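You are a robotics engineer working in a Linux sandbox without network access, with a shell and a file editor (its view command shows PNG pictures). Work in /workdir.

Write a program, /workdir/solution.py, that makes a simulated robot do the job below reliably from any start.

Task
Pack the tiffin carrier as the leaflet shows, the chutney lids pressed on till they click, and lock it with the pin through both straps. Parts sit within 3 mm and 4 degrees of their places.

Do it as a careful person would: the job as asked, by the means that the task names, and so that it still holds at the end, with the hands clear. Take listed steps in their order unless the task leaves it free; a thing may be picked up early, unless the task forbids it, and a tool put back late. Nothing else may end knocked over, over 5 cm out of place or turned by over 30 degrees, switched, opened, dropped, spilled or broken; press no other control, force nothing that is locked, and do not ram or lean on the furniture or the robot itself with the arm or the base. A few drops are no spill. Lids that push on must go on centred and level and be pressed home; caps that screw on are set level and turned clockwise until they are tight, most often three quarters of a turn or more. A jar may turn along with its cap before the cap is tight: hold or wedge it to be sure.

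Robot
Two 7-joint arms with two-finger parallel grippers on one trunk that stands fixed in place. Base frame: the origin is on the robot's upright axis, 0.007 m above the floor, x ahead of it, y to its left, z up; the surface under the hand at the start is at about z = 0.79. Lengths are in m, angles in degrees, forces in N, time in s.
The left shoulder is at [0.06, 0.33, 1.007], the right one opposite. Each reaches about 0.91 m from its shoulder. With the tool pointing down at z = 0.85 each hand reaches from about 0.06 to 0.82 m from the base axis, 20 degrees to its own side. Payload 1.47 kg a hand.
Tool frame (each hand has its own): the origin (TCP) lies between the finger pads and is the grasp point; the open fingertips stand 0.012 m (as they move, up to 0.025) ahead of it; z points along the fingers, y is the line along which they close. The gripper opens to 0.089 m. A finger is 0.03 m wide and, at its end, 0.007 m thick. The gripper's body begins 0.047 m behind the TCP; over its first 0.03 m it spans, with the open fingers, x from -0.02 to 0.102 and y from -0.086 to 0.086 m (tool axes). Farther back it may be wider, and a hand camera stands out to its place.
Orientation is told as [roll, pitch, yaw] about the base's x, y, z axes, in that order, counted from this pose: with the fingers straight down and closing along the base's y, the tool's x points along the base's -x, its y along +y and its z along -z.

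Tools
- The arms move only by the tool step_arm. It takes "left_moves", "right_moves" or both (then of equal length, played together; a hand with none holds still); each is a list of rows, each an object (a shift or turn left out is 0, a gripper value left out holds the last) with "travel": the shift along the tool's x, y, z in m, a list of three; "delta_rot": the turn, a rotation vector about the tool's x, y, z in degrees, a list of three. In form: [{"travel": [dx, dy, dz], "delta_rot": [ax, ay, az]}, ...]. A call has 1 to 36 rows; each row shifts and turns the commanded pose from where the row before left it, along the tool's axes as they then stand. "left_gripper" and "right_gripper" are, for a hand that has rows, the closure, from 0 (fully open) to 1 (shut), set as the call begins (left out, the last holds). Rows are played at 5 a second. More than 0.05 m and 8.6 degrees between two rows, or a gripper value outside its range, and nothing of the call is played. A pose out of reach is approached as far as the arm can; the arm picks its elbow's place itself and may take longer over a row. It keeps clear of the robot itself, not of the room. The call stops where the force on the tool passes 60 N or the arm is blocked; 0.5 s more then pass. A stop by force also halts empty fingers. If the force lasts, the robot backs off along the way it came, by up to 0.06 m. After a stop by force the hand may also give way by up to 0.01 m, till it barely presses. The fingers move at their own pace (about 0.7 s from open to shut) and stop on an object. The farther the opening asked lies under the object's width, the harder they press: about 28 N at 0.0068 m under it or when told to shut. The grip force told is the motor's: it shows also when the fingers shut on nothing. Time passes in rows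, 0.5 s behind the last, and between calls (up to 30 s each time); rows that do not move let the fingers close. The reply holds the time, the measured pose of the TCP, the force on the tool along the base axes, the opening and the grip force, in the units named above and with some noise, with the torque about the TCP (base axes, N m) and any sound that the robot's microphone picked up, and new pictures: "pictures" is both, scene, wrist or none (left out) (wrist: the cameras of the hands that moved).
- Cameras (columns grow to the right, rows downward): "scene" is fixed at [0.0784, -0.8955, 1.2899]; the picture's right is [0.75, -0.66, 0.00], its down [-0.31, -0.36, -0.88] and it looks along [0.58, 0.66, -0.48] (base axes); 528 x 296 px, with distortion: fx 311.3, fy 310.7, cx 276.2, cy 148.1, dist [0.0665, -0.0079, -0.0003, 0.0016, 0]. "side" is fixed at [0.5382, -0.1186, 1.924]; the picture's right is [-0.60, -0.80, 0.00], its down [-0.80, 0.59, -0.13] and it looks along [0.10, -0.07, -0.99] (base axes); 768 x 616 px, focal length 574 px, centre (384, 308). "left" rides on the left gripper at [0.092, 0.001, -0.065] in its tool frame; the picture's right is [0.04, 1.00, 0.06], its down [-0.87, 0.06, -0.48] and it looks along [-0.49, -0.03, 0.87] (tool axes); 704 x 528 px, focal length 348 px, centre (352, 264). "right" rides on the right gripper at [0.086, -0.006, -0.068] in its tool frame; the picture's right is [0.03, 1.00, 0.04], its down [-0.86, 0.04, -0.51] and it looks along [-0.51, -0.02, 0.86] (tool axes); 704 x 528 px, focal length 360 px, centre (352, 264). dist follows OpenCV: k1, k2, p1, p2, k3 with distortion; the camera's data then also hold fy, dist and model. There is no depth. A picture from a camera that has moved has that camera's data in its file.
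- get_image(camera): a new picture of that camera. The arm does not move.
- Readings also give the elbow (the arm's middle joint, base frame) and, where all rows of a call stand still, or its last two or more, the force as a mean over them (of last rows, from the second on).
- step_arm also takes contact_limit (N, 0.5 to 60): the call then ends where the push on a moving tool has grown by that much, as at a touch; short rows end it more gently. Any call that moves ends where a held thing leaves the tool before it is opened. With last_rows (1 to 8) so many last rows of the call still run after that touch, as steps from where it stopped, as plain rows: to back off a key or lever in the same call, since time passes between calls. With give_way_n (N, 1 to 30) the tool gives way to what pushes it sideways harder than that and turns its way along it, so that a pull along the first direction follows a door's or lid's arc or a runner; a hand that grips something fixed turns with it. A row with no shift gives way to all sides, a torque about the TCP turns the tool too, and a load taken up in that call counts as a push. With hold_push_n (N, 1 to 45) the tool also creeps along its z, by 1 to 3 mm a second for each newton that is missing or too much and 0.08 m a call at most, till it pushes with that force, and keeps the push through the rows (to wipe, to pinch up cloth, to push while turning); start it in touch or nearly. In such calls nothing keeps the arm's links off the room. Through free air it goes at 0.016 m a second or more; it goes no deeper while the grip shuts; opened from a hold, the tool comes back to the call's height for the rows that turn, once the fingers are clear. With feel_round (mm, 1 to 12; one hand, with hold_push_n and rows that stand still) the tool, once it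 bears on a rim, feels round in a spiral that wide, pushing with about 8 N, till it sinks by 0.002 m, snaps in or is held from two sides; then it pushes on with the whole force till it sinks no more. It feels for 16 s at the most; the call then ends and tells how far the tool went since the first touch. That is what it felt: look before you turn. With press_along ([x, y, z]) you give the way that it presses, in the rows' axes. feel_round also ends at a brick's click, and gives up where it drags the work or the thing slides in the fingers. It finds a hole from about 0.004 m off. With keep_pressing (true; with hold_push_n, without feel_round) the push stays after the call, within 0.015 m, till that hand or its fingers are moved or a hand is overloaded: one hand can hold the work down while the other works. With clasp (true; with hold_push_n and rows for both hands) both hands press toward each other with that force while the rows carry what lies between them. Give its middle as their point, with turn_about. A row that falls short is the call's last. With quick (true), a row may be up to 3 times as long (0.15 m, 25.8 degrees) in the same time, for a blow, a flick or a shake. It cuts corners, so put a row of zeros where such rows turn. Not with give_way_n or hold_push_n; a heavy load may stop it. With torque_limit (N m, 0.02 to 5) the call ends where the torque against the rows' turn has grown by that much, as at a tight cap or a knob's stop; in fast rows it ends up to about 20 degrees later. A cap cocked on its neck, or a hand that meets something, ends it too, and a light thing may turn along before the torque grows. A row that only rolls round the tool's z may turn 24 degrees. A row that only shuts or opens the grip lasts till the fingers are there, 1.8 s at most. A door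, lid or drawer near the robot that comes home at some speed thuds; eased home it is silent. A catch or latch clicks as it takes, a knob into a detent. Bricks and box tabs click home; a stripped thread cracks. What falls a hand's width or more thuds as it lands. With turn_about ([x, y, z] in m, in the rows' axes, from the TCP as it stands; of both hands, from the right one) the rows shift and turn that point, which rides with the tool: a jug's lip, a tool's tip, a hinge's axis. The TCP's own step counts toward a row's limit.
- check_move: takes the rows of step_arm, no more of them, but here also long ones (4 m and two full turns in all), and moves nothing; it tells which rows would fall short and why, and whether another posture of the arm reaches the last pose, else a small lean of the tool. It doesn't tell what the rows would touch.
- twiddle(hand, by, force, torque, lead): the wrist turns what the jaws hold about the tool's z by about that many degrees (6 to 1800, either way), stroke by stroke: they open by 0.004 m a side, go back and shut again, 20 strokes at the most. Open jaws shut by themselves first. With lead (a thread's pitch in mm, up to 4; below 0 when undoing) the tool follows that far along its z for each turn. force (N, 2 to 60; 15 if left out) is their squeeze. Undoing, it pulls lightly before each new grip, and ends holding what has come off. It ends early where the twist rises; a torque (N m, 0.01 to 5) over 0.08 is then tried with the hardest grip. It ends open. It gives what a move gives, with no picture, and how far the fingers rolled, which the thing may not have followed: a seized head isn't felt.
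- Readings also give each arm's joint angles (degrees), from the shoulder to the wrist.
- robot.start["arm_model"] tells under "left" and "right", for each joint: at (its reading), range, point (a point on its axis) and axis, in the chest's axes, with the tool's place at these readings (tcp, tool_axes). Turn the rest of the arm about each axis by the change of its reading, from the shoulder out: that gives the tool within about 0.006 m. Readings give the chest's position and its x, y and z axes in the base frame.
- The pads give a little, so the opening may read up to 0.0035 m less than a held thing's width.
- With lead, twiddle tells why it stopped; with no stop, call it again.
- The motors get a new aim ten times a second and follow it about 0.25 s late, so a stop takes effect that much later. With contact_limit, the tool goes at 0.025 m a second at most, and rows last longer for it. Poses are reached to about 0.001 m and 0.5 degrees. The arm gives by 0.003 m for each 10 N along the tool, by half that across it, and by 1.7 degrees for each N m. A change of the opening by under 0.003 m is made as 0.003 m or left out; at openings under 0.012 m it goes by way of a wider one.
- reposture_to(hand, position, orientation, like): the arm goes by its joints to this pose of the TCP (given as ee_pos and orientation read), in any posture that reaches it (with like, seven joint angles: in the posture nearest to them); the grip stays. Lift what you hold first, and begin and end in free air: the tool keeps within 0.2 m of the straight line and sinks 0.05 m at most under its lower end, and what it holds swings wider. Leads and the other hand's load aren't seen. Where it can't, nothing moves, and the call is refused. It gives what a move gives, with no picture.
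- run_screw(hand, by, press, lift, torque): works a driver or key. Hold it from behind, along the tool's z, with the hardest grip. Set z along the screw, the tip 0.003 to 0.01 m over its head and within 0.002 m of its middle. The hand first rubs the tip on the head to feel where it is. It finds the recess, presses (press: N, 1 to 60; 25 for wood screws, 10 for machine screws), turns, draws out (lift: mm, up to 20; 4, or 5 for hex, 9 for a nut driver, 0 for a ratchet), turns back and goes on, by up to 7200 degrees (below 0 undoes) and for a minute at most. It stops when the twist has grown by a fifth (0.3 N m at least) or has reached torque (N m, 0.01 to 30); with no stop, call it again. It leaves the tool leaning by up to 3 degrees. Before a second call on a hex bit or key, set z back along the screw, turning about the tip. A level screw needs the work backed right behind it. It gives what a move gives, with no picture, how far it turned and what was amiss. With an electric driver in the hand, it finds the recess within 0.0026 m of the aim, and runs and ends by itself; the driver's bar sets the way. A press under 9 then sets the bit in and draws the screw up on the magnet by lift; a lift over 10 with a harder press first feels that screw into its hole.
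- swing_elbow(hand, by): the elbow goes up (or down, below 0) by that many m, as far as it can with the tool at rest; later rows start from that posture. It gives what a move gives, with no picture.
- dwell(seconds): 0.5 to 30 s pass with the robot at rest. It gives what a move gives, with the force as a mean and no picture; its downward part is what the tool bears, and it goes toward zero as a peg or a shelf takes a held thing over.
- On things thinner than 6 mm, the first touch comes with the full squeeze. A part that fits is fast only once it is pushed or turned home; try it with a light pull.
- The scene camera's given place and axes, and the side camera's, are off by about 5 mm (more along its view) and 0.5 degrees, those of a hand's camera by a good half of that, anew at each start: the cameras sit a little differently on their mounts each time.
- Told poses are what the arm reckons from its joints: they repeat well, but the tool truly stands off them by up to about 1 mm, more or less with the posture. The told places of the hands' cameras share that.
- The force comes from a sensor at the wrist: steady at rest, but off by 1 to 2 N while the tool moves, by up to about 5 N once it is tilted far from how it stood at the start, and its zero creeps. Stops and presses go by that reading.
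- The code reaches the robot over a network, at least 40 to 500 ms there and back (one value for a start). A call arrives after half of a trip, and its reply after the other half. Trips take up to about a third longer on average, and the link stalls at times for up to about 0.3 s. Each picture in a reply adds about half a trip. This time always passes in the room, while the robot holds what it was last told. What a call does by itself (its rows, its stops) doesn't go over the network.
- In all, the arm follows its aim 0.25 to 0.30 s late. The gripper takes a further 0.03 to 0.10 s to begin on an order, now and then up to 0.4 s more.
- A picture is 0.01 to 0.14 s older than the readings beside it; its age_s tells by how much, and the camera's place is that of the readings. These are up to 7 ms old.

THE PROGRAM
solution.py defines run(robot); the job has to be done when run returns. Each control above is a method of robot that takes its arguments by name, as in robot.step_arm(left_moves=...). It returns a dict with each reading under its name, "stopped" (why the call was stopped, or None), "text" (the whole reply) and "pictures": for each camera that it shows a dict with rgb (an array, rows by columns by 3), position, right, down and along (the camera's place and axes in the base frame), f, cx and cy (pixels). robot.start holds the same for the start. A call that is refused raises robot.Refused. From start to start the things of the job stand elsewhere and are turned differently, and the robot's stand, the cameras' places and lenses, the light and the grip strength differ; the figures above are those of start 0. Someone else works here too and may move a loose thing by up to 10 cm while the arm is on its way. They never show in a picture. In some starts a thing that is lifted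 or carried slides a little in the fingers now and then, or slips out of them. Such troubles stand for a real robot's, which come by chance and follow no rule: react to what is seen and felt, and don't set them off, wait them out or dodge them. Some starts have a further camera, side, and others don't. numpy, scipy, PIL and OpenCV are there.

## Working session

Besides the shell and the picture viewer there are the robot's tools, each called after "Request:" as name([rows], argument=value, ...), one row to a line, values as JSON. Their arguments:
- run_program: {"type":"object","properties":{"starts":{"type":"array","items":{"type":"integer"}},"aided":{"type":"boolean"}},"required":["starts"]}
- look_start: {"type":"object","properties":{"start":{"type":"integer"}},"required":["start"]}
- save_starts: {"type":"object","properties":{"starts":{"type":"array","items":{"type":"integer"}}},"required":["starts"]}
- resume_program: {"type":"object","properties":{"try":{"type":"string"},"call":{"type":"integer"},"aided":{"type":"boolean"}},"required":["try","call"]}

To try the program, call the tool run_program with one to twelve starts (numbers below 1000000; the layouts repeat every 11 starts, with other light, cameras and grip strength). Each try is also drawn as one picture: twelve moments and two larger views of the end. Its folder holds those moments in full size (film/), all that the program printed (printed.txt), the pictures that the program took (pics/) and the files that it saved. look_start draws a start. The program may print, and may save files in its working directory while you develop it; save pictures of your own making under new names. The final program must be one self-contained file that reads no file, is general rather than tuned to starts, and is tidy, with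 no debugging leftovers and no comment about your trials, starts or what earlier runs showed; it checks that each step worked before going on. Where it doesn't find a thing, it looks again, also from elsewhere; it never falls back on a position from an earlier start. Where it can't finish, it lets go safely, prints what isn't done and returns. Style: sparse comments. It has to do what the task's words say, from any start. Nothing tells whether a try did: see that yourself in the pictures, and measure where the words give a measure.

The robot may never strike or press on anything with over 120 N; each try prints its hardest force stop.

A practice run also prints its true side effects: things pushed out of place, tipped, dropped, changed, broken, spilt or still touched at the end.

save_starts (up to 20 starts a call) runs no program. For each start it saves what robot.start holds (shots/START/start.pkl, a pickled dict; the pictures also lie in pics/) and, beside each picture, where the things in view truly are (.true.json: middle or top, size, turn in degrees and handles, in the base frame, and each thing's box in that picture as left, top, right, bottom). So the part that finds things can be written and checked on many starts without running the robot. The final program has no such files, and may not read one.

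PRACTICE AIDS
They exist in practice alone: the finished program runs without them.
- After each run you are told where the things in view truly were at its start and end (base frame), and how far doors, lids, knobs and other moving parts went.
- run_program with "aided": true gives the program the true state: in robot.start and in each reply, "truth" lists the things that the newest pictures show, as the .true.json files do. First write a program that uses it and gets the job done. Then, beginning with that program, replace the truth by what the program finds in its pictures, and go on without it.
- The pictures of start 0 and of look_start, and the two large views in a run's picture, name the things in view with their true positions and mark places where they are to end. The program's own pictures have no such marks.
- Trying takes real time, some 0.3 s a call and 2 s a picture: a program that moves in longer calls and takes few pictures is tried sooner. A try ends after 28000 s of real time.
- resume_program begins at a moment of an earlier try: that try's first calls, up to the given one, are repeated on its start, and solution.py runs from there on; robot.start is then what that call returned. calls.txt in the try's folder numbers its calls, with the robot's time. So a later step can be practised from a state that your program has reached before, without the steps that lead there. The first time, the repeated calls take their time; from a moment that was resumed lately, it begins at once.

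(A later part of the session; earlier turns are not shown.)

```bash
cd /workdir && cat src/h_job.py
```

```text
class Packer(Hands):
    """The leaflet's steps. Each may be begun again after a snag and goes on from what is packed."""

    def __init__(self, robot):
        super().__init__(robot)
        self.frame, self.slots = None, {}

    def packed(self, *kinds):
        return sorted((t for t in self.scene.things if t.packed and (t.kind in kinds or not kinds)), key=lambda t: t.p[2])

    def unpack(self, thing):
        thing.packed = False
        self.slots = {place: other for place, other in self.slots.items() if other is not thing}

    def spare(self, name):
        """The parts of this name that have no place yet; first any that fell into the carrier."""
        found = [t for t in self.scene.things if t.name == name and t not in self.slots.values()]
        if not found:
            raise Snag('no %s is to be seen' % name)
        return [t for t in found if t.packed] or found

    def missing(self, things):
        return PARTS - collections.Counter(t.name for t in {*things, *self.slots.values()})

    def look_round(self, attempt):
        """Finds the carrier and all the loose parts, from other places at each attempt."""
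        views = self.sweep(0.04 * (attempt % 3))
        if not self.calibrated:
            self.learn_cameras(views)
        if self.frame and len(self.packed()) == 1:
            self.frame.packed, self.frame = False, None
        if self.frame:
            self.find_carrier(views)
        self.scene.take_stock(views, self.missing(self.packed()), self.packed())
        if self.frame:
            self.look_down(self.nearest_arm())
            for name in self.missing(self.scene.things):
                if name.endswith(('idli', 'pot', 'cap')) and self.top().kind == 'tin':
                    self.search_tin(*name.split()[::-1])

    def search_tin(self, kind, cue='any'):
        """Looks in the open tin for a small thing that may have fallen into it."""
        arm, tin = self.nearest_arm(), self.top()
        views = [self.view_of(arm, self.carrier_points(), unit(side * X - UP), 0.19 * self.scene.scale) for side in (0.25, -0.25)]
        for view, other in itertools.product(views, self.packed('idli', 'pot', 'cap')):
            if other.p[2] > tin.p[2]:
                view.hide(other)
        found = []
        for height in (0, 24) if kind == 'cap' else (0,):
            thing = Thing(kind, tin.world(UP * (TIN_FLOOR + height)), self.scene.scale, cue=cue)
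            thing.seek(views, 35 * self.scene.scale, 0)
            found.append((thing.fit(views, 3, (6, 6, 6), (15, 15, 0)), thing))
        share, thing = max(found, key=lambda f: f[0])
        if share > 0.6:
            thing.packed, thing.R = True, np.eye(3)
            self.scene.things.append(thing)

    def top(self):
        return self.packed('frame', 'tin', 'lid')[-1]

    def carrier_points(self):
        top = self.top()
        radius, height = PROFILE[top.kind][0]
        straps = [[x * STRAP_OUT, y * STRAP_HALF, z] for x in (-1, 1) for y in (-1, 1) for z in (HOLE_HEIGHT, STRAP_TOP)]
        return np.r_[top.world(heading(np.arange(0, 360, 20)) * radius + UP * height), self.frame.world(straps)]

    def shift_carrier(self, shift, yaw=0.0):
        centre, spin = self.frame.p, turn(UP * yaw)
        for thing in self.packed():
            thing.p, thing.R = centre + shift + spin @ (thing.p - centre), spin @ thing.R

    def resight(self, thing, view):
        """A packed part seen from a new posture shows how the whole carrier lies for that posture."""
        before = thing.p
        super().resight(thing, view)
        if thing.packed and norm(thing.p - before) < 3 * MM:
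            shift, thing.p = thing.p - before, before
            self.shift_carrier(shift)

    def find_carrier(self, views):
        top, frame = self.top(), copy.copy(self.frame)
        found = [t for t in self.scene.spot(views, top.kind, height=frame.local(top.p)[2]) if norm(t.p - top.p) < 0.15]
        if not found:
            raise Snag('the carrier is not to be seen')
        self.shift_carrier(found[0].p - top.p)
        frame.p = self.frame.p
        frame.spin(views, frame.yaw + np.arange(-60, 61, 2.0))
        self.shift_carrier(0, wrap(frame.yaw - self.frame.yaw))

    def locate_carrier(self, view, most=0.015):
        top = copy.copy(self.top())
        if not self.refit(top, view) or norm(top.p - self.top().p) > most:
            raise Snag('the carrier is not where it was')
        self.shift_carrier(top.p - self.top().p)
        self.top().R = top.R

    def look_down(self, arm, also=np.zeros((0, 3)), beside=None):
        """Measures the carrier from straight above, where its straps stand out against the table."""
        if not beside:
            self.withdraw(self.other(arm))
        view = self.view_of(arm, np.r_[self.carrier_points(), also], -UP, 0.19 * self.scene.scale, beside)
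        self.locate_carrier(view)
        twins = [copy.copy(self.frame) for _ in range(13)]
        for twin, yaw in zip(twins, np.linspace(-9, 9, 13)):
            twin.p, twin.R = self.top().p * FLAT + UP * twin.p[2], turn(UP * yaw) @ twin.R
            twin.seek([view], 3)
            twin.fit([view], 2, (4, 4, 0), (0, 0, 4))
        twin = max(twins, key=lambda t: t.contrast([view])[0] - (norm((t.p - self.top().p) * FLAT) / (7 * MM)) ** 2)
        if twin.contrast([view])[0] < 0.3:
            raise Snag('the carrier has turned')
        self.frame.p, self.frame.R = twin.p, twin.R
        return view

    def place_at(self, point, yaw=0):
        """Tells a place in the carrier as that was last seen; places in a tin share its play in the frame."""
        def place():
            tins = [t for t in self.packed('tin') if 2 < point[2] - self.frame.local(t.p)[2] < 30]
            play = sum((t.p - self.frame.p) * FLAT for t in tins)
            return self.frame.world(point) + play / 2, self.frame.R @ turn(UP * yaw)
        return place

    def take_for(self, things, place, rise, lift=0.012):
        """Picks one of the things up so that it can go to the place; returns the arm and the load's goal."""
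        arms = self.arms[1:] if things[0].kind == 'pin' else self.arms
        for relay in (True, False):
            for thing in sorted(things, key=lambda t: norm(t.p - self.frame.p)):
                plan = self.planner.choose(arms, thing, alike(thing.kind, *place()), rise)
                if plan:
                    axes = place()[1].T @ plan[3][1]
                    return self.pick(thing, plan, lift), lambda: (place()[0], place()[1] @ axes)
            if relay and not things[0].packed:
                self.set_aside(things[0], self.frame.p)
        raise Snag('the %s cannot be got at' % things[0].kind)

    def fetch(self, things, place, rise):
        """Brings one of the things to hover `rise` above its place."""
        arm, goal = self.take_for(things, place, rise)
        self.unpack(arm.load)
        axes = [arm.putting(*goal())[1]]
        self.travel(arm, *self.planner.viewpoint(arm, self.carrier_points(), axes, -UP, 0.14 * self.scene.scale))
        self.locate_carrier(self.check_load(arm), 0.006 if self.frame.filled else 0.015)
        self.travel(arm, *arm.putting(*goal(), rise))
        self.check_load(arm)
        arm.go(*arm.putting(*goal(), rise))
        return arm, goal

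    def seat(self, arm, goal):
        """Lowers a tin or the lid into its seat, edging away from whatever holds it up, and centres it."""
        p, R = goal()
        aside = play = ([t for t in self.packed('frame', 'tin') if t is not arm.load][-1].p - p) * FLAT / 2
        for _ in range(7):
            arm.play([], rest=2)
            force, moment = arm.force, arm.moment
            if self.lower(arm, p + aside, R) > 2 * MM:
                arm.shift(-UP * 5 * MM, rest=2, pressing=True)
                contact = arm.p + np.cross(UP, arm.moment - moment) / max((arm.force - force)[2], 1)
                aside = aside + unit((arm.load.p - contact) * FLAT) * 1.1 * MM
                arm.shift(UP * 5 * MM)
            if arm.p[2] - arm.putting(p, R)[0][2] <= 2 * MM:
                arm.shift(-play)
                return
            arm.shift(UP * 4 * MM)
            self.check_load(arm)
            arm.go(*arm.putting(p + aside, R, arm.load.p[2] - p[2]))
        raise Snag('the %s does not go home' % arm.load.kind)

    def leave(self, arm, goal):
        """Lets go of a part that is now packed."""
        thing, pose = arm.load, goal()
        self.let_go(arm)
        (thing.p, thing.R), thing.packed = pose, True
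        if thing.kind in ('tin', 'lid'):
            self.frame.filled = self.frame.local(thing.p)[2] + PROFILE[thing.kind][0][1]
        if thing.kind in ('cap', 'idli'):
            thing.cue = 'any'
        return thing

    def nearest_arm(self):
        return min(self.arms, key=lambda a: norm(a.p - self.frame.p))

    def in_place(self, thing, place, within):
        """Looks whether a packed part sits level and within so many mm of its place."""
        arm = self.nearest_arm()
        view = self.look_down(arm)
        if thing.kind in ('tin', 'lid'):
            twin = copy.copy(thing)
            slant = self.view_of(arm, self.carrier_points(), unit(-UP - unit(arm.R[:, 0] * FLAT)), 0.19 * self.scene.scale)
            twin.fit([view, slant], 3, (6, 6, 6), (8, 8, 0))
            if norm(swing(UP, twin.R[:, 2])) > {'tin': 1.5, 'lid': 3}[thing.kind]:
                return False
        elif thing.fit([view], 4, (8, 8, 0)) < 0.4 and not self.refit(thing, view):
            self.unpack(thing)
            raise Snag('the %s is not in the carrier' % thing.name)
        askew = thing.kind == 'lid' and abs(wrap(thing.yaw - self.frame.yaw - 90, 180)) > within
        return not askew and norm((thing.p - place()[0]) * FLAT) < within * MM

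    def pack(self, name, point, rise=55, within=1.4):
        """Puts a part in its place and corrects it till it is seen to sit there."""
        place = self.place_at(point, 90 * (name == 'lid'))
        for attempt in range(5):
            thing = self.slots.get(tuple(point))
            if not thing:
                arm, goal = self.fetch(self.spare(name), place, rise * self.scene.scale * MM)
            elif self.in_place(thing, place, min(within + 0.25 * attempt, 2.6)):
                return
            else:
                arm, goal = self.take_for([thing], place, 0.008, 0.006)
            if name in ('tin', 'lid'):
                self.seat(arm, goal)
            else:
                self.set_down(arm, *goal())
            self.slots[tuple(point)] = self.leave(arm, goal)
        raise Snag('the %s does not stay in its place' % name)

    def pack_idlis(self):
        # Tall straps leave the hand little room at the two front places, so there these are filled first.
        order = -1 if STRAP_TOP * self.scene.scale > 128 else 1
        points = [place + UP * (TIN_FEET[0] + TIN_FLOOR) for place in IDLI_PLACES[::order]]
        for point in points:
            self.pack('idli', point, within=1.9 if tuple(point) in self.slots else 1.4)
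        for point in points[:2]:
            self.pack('idli', point, within=1.9)

    def bring_frame(self):
        """Stands the frame where both hands reach it, its straps left and right."""
        if self.frame:
            return
        frame = self.spare('frame')[0]
        site, yaw, in_the_way = self.planner.work_site(self.arms, frame)
        if norm(site - frame.p) > 0.03 or abs(wrap(yaw - frame.yaw)) > 10:
            for thing in in_the_way:
                self.set_aside(thing, site)
            if not self.move(frame, [(site, turn(UP * yaw))]):
                raise Snag('the frame cannot be got at')
        self.frame, frame.packed = frame, True

    @staticmethod
    def press(arm):
        """Presses straight down till something clicks in, making up for how the arm gives, and eases off the same way."""
        p, R, way, arm.heard = arm.p, arm.R, [arm.aim], ''
        step = -(UP + 0.2 * heading(arm.azimuth(p, R))) * 3 * MM
        while not (arm.clicked and arm.p[2] < p[2] - 0.9 * MM) and arm.force[2] < HARDEST_PRESS and norm(arm.p - p) < 6 * MM:
            drift = (p - arm.p + 0.15 * MM * arm.force) * FLAT
            way.append((arm.aim[0] + step + drift, R @ arm.R.T @ arm.aim[1]))
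            if arm.play(way[-1:], pressing=True):
                return
        arm.play(way[::-1], pressing=True)

    def set_cap(self, pot):
        """Lays a cap on a pot so that its skirt goes over the rim."""
        mm = self.scene.scale * MM
        arm, goal = self.fetch(self.spare('cap'), lambda: (pot.p + UP * CAP_FOOT * mm, self.frame.R), 0.075)
        pot.fit([arm.view], 3, (8, 8, 0))
        for aside in (0 * X, X, -X, Y, -Y, 2 * X, -2 * X):
            p, R = goal()
            if self.lower(arm, p + arm.R @ aside * FLAT * 1.1 * MM, R) < 5.5 * mm:
                return self.leave(arm, goal)
            arm.shift(UP * 4 * MM)
            self.check_load(arm)
        raise Snag('the cap does not go on the %s' % pot.name)

    def press_cap(self, cap):
        """Presses the middle of a cap with the shut fingertips; tells whether it is home."""
        arm = self.nearest_arm()
        cap.fit([self.look_down(arm)], 4, (8, 8, 0))
        p = cap.world(UP * CAP_TOP) + UP * tip_length(0)
        axes = [hand_axes(bearing(p - arm.shoulder) + side) for side in (-90, 90)]
        self.travel(arm, p + UP * 0.015, max(axes, key=lambda R: self.planner.gap(p, R, 0, [cap])), 0)
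        arm.go(p - UP * 6 * MM, step=2 * MM, contact_limit=2.5)
        self.press(arm)
        home = arm.clicked or abs(arm.p[2] - p[2]) < 1.3 * MM
        arm.shift(UP * 0.04)
        return home

    def cap_pot(self, name):
        foot = POT_PLACES[name] + UP * (TIN_FEET[1] + TIN_FLOOR)
        pot, point = self.slots[tuple(foot)], foot + UP * CAP_FOOT
        if pot in self.scene.things:
            cap = self.slots[tuple(point)] = self.slots.get(tuple(point)) or self.set_cap(pot)
            if not self.press_cap(cap) and not self.press_cap(cap):
                del self.slots[tuple(point)]
                raise Snag('the cap of the %s does not click' % name)
            # From here on the cap stands for the closed pot.
            self.scene.things.remove(pot)
        self.pack('cap', point, within=1.5)

    def check_upper_tin(self):
        self.pack('tin', UP * TIN_FEET[1], within=1.9)
        for name in POT_PLACES:
            self.cap_pot(name)

    def pin_place(self, out=0.0, sag=HOLE_PLAY):
        return self.frame.world([STRAP_OUT + PIN_GAP + PIN_HEAD + out, 0, HOLE_HEIGHT - sag]), self.frame.R

    def pin_out(self, pin):
        return self.frame.local(pin.p)[0] - (STRAP_OUT + PIN_GAP + PIN_HEAD)

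    def watch_pin(self, arm):
        """Measures how the pin stands to the straps, with the free hand's camera till the other is over the carrier."""
        pin, watcher = arm.load, self.other(arm)
        if self.pin_out(pin) < 40:
            self.locate_carrier(self.check_load(arm))
            return
        shaft = pin.world([X * x for x in np.linspace(-PIN_TIP, -90, 8)])
        above = self.look_down(watcher, shaft, arm)
        if self.pin_out(pin) > 125:
            aslant = self.view_of(watcher, shaft, self.frame.R @ unit(np.array([0.6, 1, -0.9])), 0.2 * self.scene.scale, arm)
            if pin.fit([above, aslant], 8, (3, 2, 2), (0, 6, 1), (pin.p, pin.R)) < 0.3:
                raise Snag('the pin is not to be seen in the hand')
            arm.take(pin)
        self.withdraw(watcher)

    def slide(self, arm, out, aside=0 * X, slant=0 * X):
        """Moves the pin along the line of the holes, in short stretches, till it is `out` mm from home or meets something."""
        start = self.pin_out(arm.load)
        for k, stop in enumerate(np.linspace(start, out, 2 + int(abs(out - start) / 23))):
            p, R = self.pin_place(stop, 0)
            if arm.go(*arm.putting(p + R @ aside, R @ turn(slant)), step=4 * MM, contact_limit=2 if k and out < start else 8):
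                return

    def thread(self, arm):
        """Slides the pin through the straps by stages, giving way where it rubs and feeling round where its tip meets one."""
        slants, goal = collections.deque([0 * Y, 0 * Y, Y, -Y, UP, -UP]), math.inf
        free, aside = arm.force, np.zeros(3)
        for _ in range(16):
            rub = (arm.force - free) @ self.frame.R * [0, 1, 1]
            self.watch_pin(arm)
            out = self.pin_out(arm.load)
            if abs(out) < 1.2:
                return
            if norm(rub) > 1:
                aside = np.clip(aside + unit(rub) * 0.8 * MM, -2.5 * MM, 2.5 * MM)
            elif out > goal + 3:
                self.slide(arm, out + 9, aside, slants[0])
                slants.rotate(-1)
            goal = next((stage for stage in PIN_STAGES if stage < out - 3), 0)
            self.slide(arm, goal, aside, slants[0])
        raise Snag('the pin does not go through')

    def lock(self):
        pin = self.spare('pin')[0]
        if not pin.packed:
            arm, _ = self.take_for([pin], self.pin_place, 0)
            self.travel(arm, *arm.putting(*self.pin_place(PIN_CLEAR, 0)))
            try:
                self.thread(arm)
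            except Snag:
                self.slide(arm, PIN_CLEAR + 10)
                raise
            self.leave(arm, self.pin_place)
        for attempt in range(4):
            view = self.look_down(self.nearest_arm(), pin.world([-X * (PIN_TIP + 6), X * PIN_HEAD] * 6))
            pin.seek([view], 10)
            if pin.fit([view], 3, (8, 8, 0), (0, 0, 4)) < 0.5:
                self.unpack(pin)
                raise Snag('the pin is not in the carrier')
            miss = self.pin_out(pin) * pin.scale * MM
            if abs(miss) < (1.4 + 0.3 * attempt) * MM:
                return
            arm, _ = self.take_for([pin], self.pin_place, 0, 0)
            arm.shift(-miss * self.frame.R[:, 0], step=2 * MM, contact_limit=4)
            self.leave(arm, self.pin_place)
        raise Snag('the pin does not stay in its place')

    def steps(self):
        yield 'the frame', self.bring_frame
        yield 'the lower tin', functools.partial(self.pack, 'tin', UP * TIN_FEET[0], 118, 1.6)
        yield 'the idlis', self.pack_idlis
        yield 'the upper tin', functools.partial(self.pack, 'tin', UP * TIN_FEET[1], 79, 1.6)
        for name, point in POT_PLACES.items():
            yield 'the ' + name, functools.partial(self.pack, name, point + UP * (TIN_FEET[1] + TIN_FLOOR))
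        for name in POT_PLACES:
            yield 'the lid of the ' + name, functools.partial(self.cap_pot, name)
        yield 'the check of the pots', self.check_upper_tin
        yield 'the lid', functools.partial(self.pack, 'lid', UP * LID_FOOT, 38, 1.6)
        yield 'the pin', self.lock


def run(robot):
    job = Packer(robot)
    to_do = collections.deque(job.steps())
    for attempt in range(MOST_SNAGS):
        try:
            job.free_hands()
            job.look_round(attempt)
            job.bring_frame()
            while to_do:
                to_do[0][1]()
                to_do.popleft()
            break
        except (Snag, robot.Refused) as snag:
            print('Snag:', snag)
    try:
        job.free_hands()
    except (Snag, robot.Refused) as snag:
        print('The hands could not be taken clear:', snag)
    print('Not done: ' + ', '.join(name for name, _ in to_do) if to_do else 'The carrier is packed and locked.')
```

```bash
cd /workdir && cat src/a_geom.py src/b_view.py src/c_things.py
```

```text
"""Packs and locks a tiffin carrier with two arms, guided by the hand cameras and by touch."""
import collections
import contextlib
import copy
import functools
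import itertools
import math

import cv2
import numpy as np
from scipy import ndimage
from scipy.spatial.transform import Rotation

MM = 0.001
X, Y, UP = np.eye(3)
FLAT = np.array([1.0, 1.0, 0.0])
DOWN = np.diag([-1.0, 1.0, -1.0])
OPEN = 0.0889
# The gripper's body, the camera and the wrist as boxes in the tool frame.
HAND_BOXES = list(np.array([((-25, -50, -77), (25, 50, -47)), ((62, -32, -110), (118, 32, -48)), ((-38, -52, -150), (38, 52, -77)),
                            ((-55, -20, -125), (75, 20, -82)), ((-45, -45, -290), (45, 45, -150))]) * MM)


def norm(v):
    return np.linalg.norm(v, axis=-1)


def unit(v):
    return v / np.maximum(norm(v), 1e-12)[..., None]


def turn(vector):
    return Rotation.from_rotvec(np.array(vector, float), degrees=True).as_matrix()


def turn_of(R):
    return Rotation.from_matrix(R).as_rotvec(degrees=True)


def heading(angle):
    a = np.radians(angle)
    return np.stack([np.cos(a), np.sin(a), 0 * a], -1)


def bearing(v):
    return math.degrees(math.atan2(v[1], v[0]))


def wrap(angle, period=360):
    return (angle + period / 2) % period - period / 2


def swing(a, b):
    """The shortest rotation vector that takes direction a to direction b."""
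    axis = np.cross(a, b)
    return unit(axis) * math.degrees(math.atan2(norm(axis), a @ b))


def hand_axes(facing, lean=0.0, side=0.0):
    """Tool axes with the camera toward `facing`; a lean swings the fingertips that way."""
    return turn(UP * (facing + 180)) @ DOWN @ turn(X * side) @ turn(Y * lean)


def tip_length(width):
    """How far the fingertips stand ahead of the TCP."""
    return math.sqrt(0.055 ** 2 - (width / 2 - 0.009) ** 2) - 0.030


def finger_boxes(width):
    """The fingers as (low corner, high corner) boxes in the tool frame."""
    steps = [(15, 7, 0, 38), (8, 13, 7, 44), (13, 13, 38, 70), (9, 44, 69, 95)]
    steps += [(9, up - 27, up, up + 5) for up in range(44, 69, 5)]
    boxes = []
    for half, thick, near, far in steps:
        for side in (-1, 1):
            ys = sorted((side * width / 2, side * (width / 2 + thick * MM)))
            tip = tip_length(width)
            boxes.append(np.array([[-half * MM, ys[0], tip - far * MM], [half * MM, ys[1], tip - near * MM]]))
    return boxes


def corners(box):
    return np.array(list(itertools.product(*np.transpose(box))))


@functools.lru_cache(maxsize=None)
def hand_points(width_mm, spacing):
    """Points on the hand in the tool frame, and the least gap that each must keep."""
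    points, gaps = [], []
    for k, box in enumerate(finger_boxes(width_mm * MM) + HAND_BOXES):
        step = spacing * (1 if k < 19 else 2)
        grid = np.meshgrid(*(np.linspace(a, b, 2 + int((b - a) / step)) for a, b in box.T))
        cloud = np.stack(grid, -1).reshape(-1, 3)
        points.append(cloud[((cloud == box[0])[:, :2].any(1)) | (cloud == box[1]).any(1)])
        gaps.append(np.full(len(points[-1]), 0.5 * MM if k < 4 else 2.5 * MM))
    return np.concatenate(points), np.concatenate(gaps)


def warmth(rgb):
    return np.log((rgb[..., 0] + 8) / (rgb[..., 2] + 8))


def redness(rgb):
    return np.clip(np.log((rgb[..., 0] + 8) / (rgb[..., 1] + 8)) * 2.5 - 0.6, 0, 1)


def greenness(rgb):
    over_blue = np.log((rgb[..., 1] + 8) / (rgb[..., 2] + 8))
    over_red = np.log((rgb[..., 1] + 8) / (rgb[..., 0] + 8))
    return np.clip(np.minimum(over_blue * 3 - 0.7, over_red * 8 + 1), 0, 1)


def sample(image, uv):
    flat = uv.reshape(-1, uv.shape[-2], 2).astype(np.float32)
    out = cv2.remap(image, flat[..., 0], flat[..., 1], cv2.INTER_LINEAR)
    return out.reshape(uv.shape[:-1] + image.shape[2:])


class Lens:
    """What is learnt about one hand camera: how the table looks in it and how far its told pose is off."""

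    def __init__(self):
        # The shift and turn on its bracket, then the shift of the whole hand.
        self.error = np.zeros(9)
        self.table, self.light = -0.4, 105.0

    def learn_table(self, views):
        pixels = np.concatenate([v.rgb[::6, ::6].reshape(-1, 3) for v in views])
        bluish = (pixels[:, 2] > pixels[:, 0] + 6) & (pixels[:, 2] > 55) & (pixels[:, 0] < 150)
        if bluish.any():
            self.table, self.light = float(np.median(warmth(pixels[bluish]))), float(np.median(pixels[bluish, 2]))

    def solid(self, rgb):
        """1 where a colour is not the table's, its shadow's or its mirror image's."""
        return np.clip((warmth(rgb) - self.table - 0.14) / 0.22, 0, 1)

    def dark(self, rgb):
        return np.clip((0.68 - np.maximum(rgb[..., 1], rgb[..., 2]) / self.light) / 0.25, 0, 1)


class View:
    def __init__(self, picture, lens, p, R, width):
        rgb = picture['rgb']
        self.f = picture['f']
        self.centre = np.array([picture['cx'], picture['cy']]) - 0.5
        if 'dist' in picture:
            K = np.array([[self.f, 0, self.centre[0]], [0, self.f, self.centre[1]], [0, 0, 1]])
            told = K + np.diag([0, picture['fy'] - self.f, 0])
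            rgb = cv2.undistort(rgb, told, np.array(picture['dist'], float), None, K)
        self.rgb = cv2.GaussianBlur(rgb.astype(np.float32), (0, 0), 0.7)
        self.told_eye = np.array(picture['position'], float)
        self.told_axes = np.array([picture['right'], picture['down'], picture['along']], float).T
        self.lens, self.told_p, self.R, self.width = lens, p - lens.error[6:], R, width
        self.refresh()

    def refresh(self):
        shift, spin, offset = self.lens.error.reshape(3, 3)
        self.p, self.eye = self.told_p + offset, self.told_eye + self.told_axes @ shift + offset
        self.axes = self.told_axes @ turn(np.degrees(spin))
        self.clear = np.zeros(self.rgb.shape[:2], np.float32)
        self.clear[2:-2, 2:-2] = 1
        for box in finger_boxes(self.width):
            self.paint(self.clear, corners(box) @ self.R.T + self.p, 0, 6 if self.lens.error.any() else 22)

    def project(self, points):
        local = (points - self.eye) @ self.axes
        return self.centre + self.f * local[..., :2] / np.maximum(local[..., 2:], 0.01)

    def ray(self, uv):
        uv = (np.asarray(uv, float) - self.centre) / self.f
        return np.concatenate([uv, np.ones_like(uv[..., :1])], -1) @ self.axes.T

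    def lift(self, point, z):
        """Where the sight line through a point passes the height z."""
        return self.eye + (point - self.eye) * (z - self.eye[2]) / (point[..., 2:] - self.eye[2])

    def paint(self, image, points, value, grow=0):
        hull = cv2.convexHull(np.clip(self.project(points), -9000, 9000).round().astype(np.int32))
        cv2.fillConvexPoly(image, hull, value)
        if grow:
            cv2.polylines(image, [hull], True, value, 2 * grow)

    def hide(self, thing):
        self.paint(self.clear, thing.outline_points(), 0, 4)

    def cue(self, name):
        """The colour mix that falls across such an edge, and the test for its inner side."""
        return {
            'solid': ((1, 0, -math.exp(self.lens.table - 0.1)), self.lens.solid),
            'red': ((1, -1.1, 0), redness),
            'green': ((0, 1, -1.1), greenness),
            'dark': ((0, -0.3, -0.7), lambda rgb: -1.7 * np.log(rgb[..., 2] + 6)),
            'on leaf': ((0, -0.25, 1), lambda rgb: (1 - greenness(rgb)) * (1 - self.lens.dark(rgb))),
        }[name]

    def differ(self, inner, outer, cue):
        a, b = sample(self.rgb, inner), sample(self.rgb, outer)
        if cue in ('any', 'bright'):
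            return np.clip((norm(a - b) - 4) / 25, 0, 1)
        inside = self.cue(cue)[1]
        return np.clip(inside(a) - inside(b), -1, 1)

    def edges(self, uv, normal, reach, cue):
        """Along each normal, the offset of the best edge within reach and how good it is."""
        t = np.arange(-math.ceil(reach) - 4, math.ceil(reach) + 4.1, 0.5)
        rgb = sample(self.rgb, uv[:, None] + t[:, None] * normal[:, None])
        fall = -ndimage.gaussian_filter1d(rgb, 1.6, axis=1, order=1) * 2
        if cue in ('any', 'bright', 'dim'):
            strength, quality, clear = {'any': norm(fall) / 1.7, 'bright': fall.mean(-1), 'dim': -fall.mean(-1)}[cue], 1.0, 6
        else:
            mix, inside = self.cue(cue)
            strength, level, clear = fall @ np.array(mix), inside(rgb), 1.5
            quality = np.clip(np.maximum(np.roll(level, 3, 1), np.roll(level, 6, 1)) - np.roll(level, -7, 1), 0, 1)
        before, after = np.roll(strength, 1, 1), np.roll(strength, -1, 1)
        peak = (strength > before) & (strength >= after) & (strength > 0.6) & (abs(t) <= reach)
        score = peak * quality * strength / (abs(strength) + clear)
        at = np.arange(len(uv)), np.argmax(score * np.exp(-0.6 * (t / reach) ** 2), 1)
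        bend = np.minimum(before[at] - 2 * strength[at] + after[at], -1e-6)
        return t[at[1]] + np.clip(0.25 * (before[at] - after[at]) / bend, -0.5, 0.5), score[at]


class Grid:
    """A map of the space in front of the robot; rows run along x."""

    def __init__(self, cell, low=(0.2, -0.95), high=(1.2, 0.95)):
        self.cell, self.low = cell, np.array(low)
        self.xy = np.stack(np.meshgrid(*(np.arange(a, b, cell) for a, b in zip(low, high)), indexing='ij'), -1)

    def points(self, z):
        return np.concatenate([self.xy, np.full(self.xy.shape[:2] + (1,), z)], -1)

    def read(self, image, points):
        index = np.clip(np.round((points[..., :2] - self.low) / self.cell), 0, np.array(image.shape) - 1).astype(int)
        return image[index[..., 0], index[..., 1]]


def disc_peaks(views, cue, radii, z, grid, least):
    """Level discs at height z in the views taken together, as (centre, radius, score), best first."""
    maps = np.zeros((3,) + grid.xy.shape[:2], np.float32)
    for view in views:
        uv = view.project(grid.points(z))
        level = cv2.GaussianBlur(sample(view.cue(cue)[1](view.rgb), uv), (0, 0), 0.9)
        seen = cv2.erode((sample(view.clear, uv) > 0.99).astype(np.float32), np.ones((3, 3)))
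        maps += np.array([*np.gradient(level), np.ones_like(seen)]) * seen
    scores = []
    for r in np.array(radii) / grid.cell:
        dx, dy = np.mgrid[-int(r + 3):int(r + 4), -int(r + 3):int(r + 4)]
        ring = np.clip(1.3 - abs(np.hypot(dx, dy) - r), 0, 1)
        gx, gy, seen = (cv2.filter2D(m, -1, ring * k / ring.sum()) for m, k in zip(maps, (dx / r, dy / r, 1)))
        scores.append(-(gx + gy) / np.maximum(seen, 0.7) / 0.29)
    best, which = np.max(scores, 0), np.argmax(scores, 0)
    peaks = np.argwhere((best > least) & (best == cv2.dilate(best, np.ones((15, 15)))))
    return sorted(((np.r_[grid.xy[i, j], z], radii[which[i, j]], best[i, j]) for i, j in peaks), key=lambda d: -d[2])


def rings_in(views, radii, z):
    """Level rings that several views agree on, as (centre, radius, support), best first."""
    found = [disc_peaks([v], 'solid', radii, z, Grid(2.5 * MM), 0.5) for v in views]
    guesses = []
    for a, b in itertools.combinations(range(len(views)), 2):
        for (ca, _, _), (cb, _, _) in itertools.product(found[a], found[b]):
            drift = views[a].lift(ca, z + 1) - views[b].lift(cb, z + 1) - (ca - cb)
            rise = -(ca - cb) @ drift / max(drift @ drift, 1e-9)
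            if norm(drift) < 0.2 or abs(rise) > 0.25 or norm(ca - cb + rise * drift) > 0.02:
                continue
            centre = (views[a].lift(ca, z + rise) + views[b].lift(cb, z + rise)) / 2
            same = [((k, i), r * (1 - rise / (v.eye[2] - z)), score) for k, v in enumerate(views)
                    for i, (c, r, score) in enumerate(found[k]) if norm(v.lift(c, z + rise) - centre) < 0.012]
            radius = np.median([r for _, r, _ in same])
            same = [m for m in same if abs(m[1] - radius) < 1.5 * MM + 0.03 * radius]
            if len(same) > 1:
                guesses.append((sum(m[2] for m in same), centre, radius, {m[0] for m in same}))
    rings, used = [], set()
    for support, centre, radius, members in sorted(guesses, key=lambda g: -g[0]):
        if not members & used and all(norm(centre - c) > 0.02 for c, _, _ in rings):
            used |= members
            rings.append((centre, radius, support))
    return rings


# Outlines of the round parts: (radius, height) in mm at scale 1.
PROFILE = {
    'ring': [(59, 0)],
    'tin': [(59.45, 44.3)],
    'lid': [(59.45, 5)],
    'frame': [(59.15, 7.2)],
    'pot': [(20.9, 23.9)],
    'cap': [(24.4, 0.7), (24.6, 8), (24.35, 10.1)],
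    'dish': [(81.7, 17.8)],
    'idli': [(20.5, 4.2), (22, 9.3), (21.85, 12.1), (20.5, 13.8)],
}
STRAP_IN, STRAP_OUT, STRAP_HALF, STRAP_TOP = 61, 64, 11.3, 110.3
HOLE_HEIGHT, HOLE_PLAY = 97.2, 1.4
HANDLE_HEIGHT, CAP_TOP = 39.5, 10.7
PIN_HEAD, PIN_TIP = 13, 158
LEAF = 3.7
# The edges of a wide open finger as the hand's camera sees them: from, to and outward, in the tool frame.
FINGER_EDGES = np.array([((15.45, 51.85, -3), (15.45, 51.85, 9), (1, 1, 0)), ((14.9, 47.8, 10.4), (14.9, 50.5, 10.4), (1, 0, 1)),
                         ((-12, 44.25, 10.15), (11, 44.25, 10.15), (0, -1, 1)),
                         ((-14.75, 44.65, -22), (-14.75, 44.65, 7), (-1, -1, 0))])
# The room that they take: rings (inner radius, outer radius, top) and boxes (from x, to x, half width, top).
RINGS = {
    'tin': [(56, 59, 44.5), (51, 59, 7.5)],
    'lid': [(-59, 59, 6), (-35, 35, 10)],
    'frame': [(-59, 59, 7.2)],
    'pot': [(-21.5, 21.5, 24)],
    'cap': [(-25, 25, 10.7)],
    'dish': [(66.5, 82, 7), (69.5, 82, 11), (72.5, 82, 19.3)],
    'idli': [(-22, 22, 15), (-17, 17, 19.7)],
}
BOXES = {
    'lid': [(-35, 35, 7, 46)],
    'frame': [(STRAP_IN, STRAP_OUT, STRAP_HALF, STRAP_TOP), (-STRAP_OUT, -STRAP_IN, STRAP_HALF, STRAP_TOP)],
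    'pin': [(-PIN_TIP, 0, 3.5, 3.5), (-PIN_HEAD, PIN_HEAD, 7, 7)],
}


def lathe_outline(profile, eye):
    """The silhouette of a turned shape as points, tangents and outward directions."""
    r, z = np.transpose(profile)
    out = heading(np.arange(0, 360, np.clip(norm(eye - UP * z[0]) / r[0], 1.5, 5)))
    spread = (r - (out @ eye)[:, None]) / np.maximum(eye[2] - z, 1)
    k = spread.argmax(1)
    return out * r[k, None] + UP * z[k, None], np.cross(UP, out), out


def line_outline(a, b, out, count):
    points = a + (b - a) * ((np.arange(count) + 0.5) / count)[:, None]
    return points, np.tile(b - a, (count, 1)), np.tile(out, (count, 1))


def rod_outlines(a, b, radius, eye, count):
    out = unit(np.cross(b - a, eye - a))
    return [line_outline(a + k * radius * out, b + k * radius * out, k * out, count) for k in (-1, 1)]


def box_outlines(box, eye, spacing):
    """The edges of an upright box that are seen against the background, its foot left out."""
    lines = []
    for axis, i, j in itertools.product(range(3), (0, 1), (0, 1)):
        u, v = (axis + 1) % 3, (axis + 2) % 3
        ends, out = np.array(box, float), np.zeros(3)
        ends[:, u], ends[:, v], out[u], out[v] = box[i][u], box[j][v], 2 * i - 1, 2 * j - 1
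        facing = (eye - ends[0]) * out > 0
        if facing[u] != facing[v] and out[2] >= 0:
            lines.append(line_outline(*ends, out, 1 + int(norm(ends[1] - ends[0]) / spacing)))
    return lines


def hull_of(kind):
    """Points all round a part, in its own axes."""
    points = [heading(np.arange(0, 360, 15)) * r + UP * z for _, r, top in RINGS.get(kind, []) for z in (0, top)]
    for a, b, half, top in BOXES.get(kind, []):
        low = -top if kind == 'pin' else 0
        points.append(list(itertools.product(np.linspace(a, b, 2 + (b - a) // 15), (-half, half), (low, top / 2, top))))
    return np.concatenate(points + [np.zeros((1, 3))])


def outside(a, b):
    return np.hypot(np.maximum(a, 0), np.maximum(b, 0)) + np.minimum(np.maximum(a, b), 0)


def joined(lines):
    return [np.concatenate(part) for part in zip(*lines)]


class Thing:
    """A part with its pose: p is the middle of its foot."""

    def __init__(self, kind, p, scale, yaw=0.0, cue='solid'):
        self.kind, self.p, self.scale, self.cue = kind, np.array(p, float), scale, cue
        self.R = turn(UP * yaw)
        self.name = cue + ' pot' if kind == 'pot' else kind
        self.filled, self.packed = 0.0, False
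        self.hull = hull_of(kind) * scale * MM

    @property
    def yaw(self):
        return bearing(self.R[:, 0])

    def world(self, points):
        return self.p + np.asarray(points, float) @ self.R.T * self.scale * MM

    def local(self, points):
        return (points - self.p) @ self.R / (self.scale * MM)

    def outline_points(self):
        return self.hull @ self.R.T + self.p

    def distance(self, points):
        """From points to the thing, taken as solid all the way down."""
        x, y, z = np.moveaxis(self.local(points), -1, 0)
        r = np.hypot(x, y)
        pieces = [(np.maximum(a - r, r - b), z - top) for a, b, top in RINGS.get(self.kind, [])]
        pieces += [(outside(np.maximum(a - x, x - b), abs(y) - half), z - top) for a, b, half, top in BOXES.get(self.kind, [])]
        return np.min([outside(*piece) for piece in pieces], 0) * self.scale * MM

    def footprint_distance(self, points):
        if self.kind == 'pin':
            return self.distance(points)
        return norm((points - self.p) * FLAT) - norm(self.hull * FLAT).max()

    def outlines(self, view):
        eye = self.local(view.eye)
        if self.kind == 'fingers':
            return [(joined([line_outline(*edge * [1, side, 1], 8) for edge in FINGER_EDGES for side in (-1, 1)]), 'dim')]
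        if self.kind == 'pin':
            head = rod_outlines(-X * PIN_HEAD, X * PIN_HEAD, 6.5, eye, 14)
            end = X * (PIN_HEAD - 0.6) + UP * 6 * np.sign(PIN_HEAD - eye[0])
            head.append(line_outline(end - 2 * Y, end + 2 * Y, X, 6))
            point = -X * (PIN_TIP + 0.5)
            tip = [line_outline(point + 1.3 * k * Y, point + 8 * X + 2.7 * k * Y, k * Y, 6) for k in (-1, 1)]
            tip.append(line_outline(point - Y / 2, point + Y / 2, -X, 12))
            shaft = rod_outlines(-X * 18, X * (12 - PIN_TIP), 2.7, eye, 40)
            # Over the lid, steel lies on steel.
            return [(joined(head), 'dark'), (joined(tip if self.packed else shaft + tip), 'solid')]
        glare = 0.3 * (self.cue == 'any' and self.kind in ('cap', 'idli'))
        parts = [(lathe_outline(np.subtract(PROFILE[self.kind], (glare, 0)), eye), self.cue)]
        if self.kind == 'tin' and self.cue == 'any':
            outer, inner, floor = (lathe_outline([ring], eye) for ring in ((59, 45), (56, 45), (52.5, 4)))
            open_to_view = norm((floor[0] + (eye - floor[0]) * 41 / (eye[2] - 4)) * FLAT) < 55
            parts = [(joined([outer, inner, [part[open_to_view] for part in floor]]), 'any')]
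        if self.kind == 'lid':
            ends = [UP * HANDLE_HEIGHT + k * X * 19 for k in (-1, 1)]
            parts.append((joined(rod_outlines(*ends, 6.5, eye, 14)), 'dark'))
        if self.kind == 'frame':
            straps = [line for a, b, half, top in BOXES['frame']
                      for line in box_outlines([[a, -half, max(25, self.filled + 2)], [b, half, top]], eye, 2)]
            # Only their inner faces can be told from the table by colour; the outer ones mirror it.
            parts = parts * (not self.filled) + [(joined(straps), 'solid' if self.filled and norm(eye[:2]) < 60 else 'any')]
        return parts

    def traced(self, view):
        """Each outline as points, their normals in the picture, the px per m across them, and its cue."""
        for (points, tangent, out), cue in self.outlines(view):
            points = self.world(points)
            across = unit(np.cross(tangent @ self.R.T, points - view.eye))
            across *= np.sign(np.sum(across * (out @ self.R.T), 1))[:, None]
            normal = across @ view.axes[:, :2]
            gain = view.f / np.maximum((points - view.eye) @ view.axes[:, 2], 0.01) / np.maximum(norm(normal), 0.01)
            yield points, unit(normal), across * gain[:, None], cue

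    def contrast(self, views, shifts=np.zeros((1, 3)), which=slice(None)):
        """How well the outlines match the views with the thing shifted by each of these."""
        total, count = 0.0, 0.0
        for view in views:
            for points, normal, gain, cue in list(self.traced(view))[which]:
                uv, gap = view.project(points + shifts[:, None]), normal * np.maximum(1.8, 1.3 * MM * norm(gain))[:, None]
                seen = sample(view.clear, uv) > 0.99
                total, count = total + np.sum(seen * view.differ(uv - gap, uv + gap, cue), 1), count + seen.sum(1)
        return total / np.maximum(count, 35)

    def seek(self, views, span, reluctance=3):
        """Jumps to the best match within `span` mm, sideways."""
        shifts = Grid(1.5 * MM, [-span * MM] * 2, [span * MM] * 2).points(0).reshape(-1, 3)
        shifts = shifts[norm(shifts) <= span * MM]
        self.p = self.p + shifts[np.argmax(self.contrast(views, shifts) - reluctance * norm(shifts))]

    def spin(self, views, yaws):
        """Takes the turn at which its handle, straps or shaft match best; returns the match."""
        scores = []
        for yaw in yaws:
            self.R = turn(UP * yaw)
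            scores.append(self.contrast(views, which=slice(-1, None))[0])
        self.R = turn(UP * yaws[np.argmax(scores)])
        return max(scores)

    def measure(self, view, reach):
        """Outline points in view, px per m across the outline, px to the edge found, its quality."""
        rows = [np.zeros((0, 8))]
        for points, normal, gain, cue in self.traced(view):
            uv = view.project(points)
            seen = (sample(view.clear, uv) > 0.99) | (self.kind == 'fingers')
            if seen.any():
                span = max(2.0, reach * np.median(norm(gain[seen])))
                rows.append(np.c_[(points[seen], gain[seen]) + view.edges(uv[seen], normal[seen], span, cue)])
        rows = np.concatenate(rows)
        return rows[:, :3], rows[:, 3:6], rows[:, 6], rows[:, 7]

    def fit(self, views, reach, shift=(20, 20, 0), twist=(0, 0, 0), about=None):
        """Fits the pose to the views and returns the share of the outline found.

        It may change by about `shift` mm and `twist` degrees, along the axes and round the point of `about`.
        """
        sigma, total = np.r_[np.multiply(shift, MM), np.radians(twist)] / 2, np.zeros(6)
        pivot, axes = about or (self.p, np.eye(3))
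        for span in np.r_[np.geomspace(reach, 1.2, 5), 1.2]:
            points, gain, offset, quality = map(np.concatenate, zip(*(self.measure(v, span * MM) for v in views)))
            if len(points) < 15:
                return 0.0
            step = robust_solve(np.c_[gain @ axes, np.cross(points - pivot, gain) @ axes], offset, quality, sigma, -total,
                                0.7 + span * MM * np.median(norm(gain)) / 3)
            spin, total = turn(np.degrees(axes @ step[3:])), total + step
            self.p, self.R = pivot + axes @ step[:3] + spin @ (self.p - pivot), spin @ self.R
            pivot = pivot + axes @ step[:3]
        return float(np.mean((quality > 0.25) & (abs(offset) < 1 + 0.4 * MM * norm(gain))))


def robust_solve(J, offset, quality, sigma, pull, tolerance):
    """Least squares with outliers damped; the prior draws the answer to `pull` within `sigma`."""
    x = np.zeros(len(sigma))
    A = J * sigma
    for width in np.geomspace(max(tolerance, 1.5 * np.median(abs(offset))), tolerance, 6):
        w = quality / (1 + ((offset - A @ x) / width) ** 2) ** 2
        x = np.linalg.solve(A.T @ (A * w[:, None]) + np.eye(len(x)), A.T @ (w * offset) + pull / np.maximum(sigma, 1e-12))
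    return x * sigma


def calibrate(views, rings):
    """Adjusts the rings and the cameras' errors till all the views agree, also with the open fingers in them."""
    lenses = list({id(v.lens): v.lens for v in views}.values())
    base = 9 * len(lenses)
    spread = np.r_[np.array([2.5, 2.5, 5]) * MM, [0.005] * 3, [MM] * 3] / 4
    sigma = np.r_[np.tile(spread, len(lenses)), np.tile([0.02, 0.02, 0.02, 0.2], len(rings))]
    for reach in (14, 9, 5, 3, 2, 1.5):
        rows = []
        for view in views:
            fingers = Thing('fingers', view.p, 1)
            fingers.R = view.R
            for k, thing in enumerate(rings + [fingers] * (view.width > OPEN - 0.5 * MM and reach < 4)):
                points, gain, offset, quality = thing.measure(view, reach * MM)
                J, i = np.zeros((len(points), len(sigma))), 9 * lenses.index(view.lens)
                J[:, i:i + 6] = -np.c_[gain @ view.axes, np.cross(points - view.eye, gain) @ view.axes]
                if thing is not fingers:
                    J[:, i + 6:i + 9] = -gain
                    J[:, base + 4 * k:base + 4 * k + 4] = np.c_[gain, np.sum(gain * (points - thing.p), 1) / thing.scale]
                rows.append(np.c_[J, offset, quality])
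        rows = np.concatenate(rows)
        pull = np.r_[-np.concatenate([lens.error for lens in lenses]), np.zeros(4 * len(rings))]
        step = robust_solve(rows[:, :-2], rows[:, -2], rows[:, -1], sigma, pull, 0.7 + reach / 4)
        for lens, change in zip(lenses, step[:base].reshape(-1, 9)):
            lens.error += change
        for ring, change in zip(rings, step[base:].reshape(-1, 4)):
            ring.p, ring.scale = ring.p + change[:3], ring.scale + change[3]
        for view in views:
            view.refresh()
```

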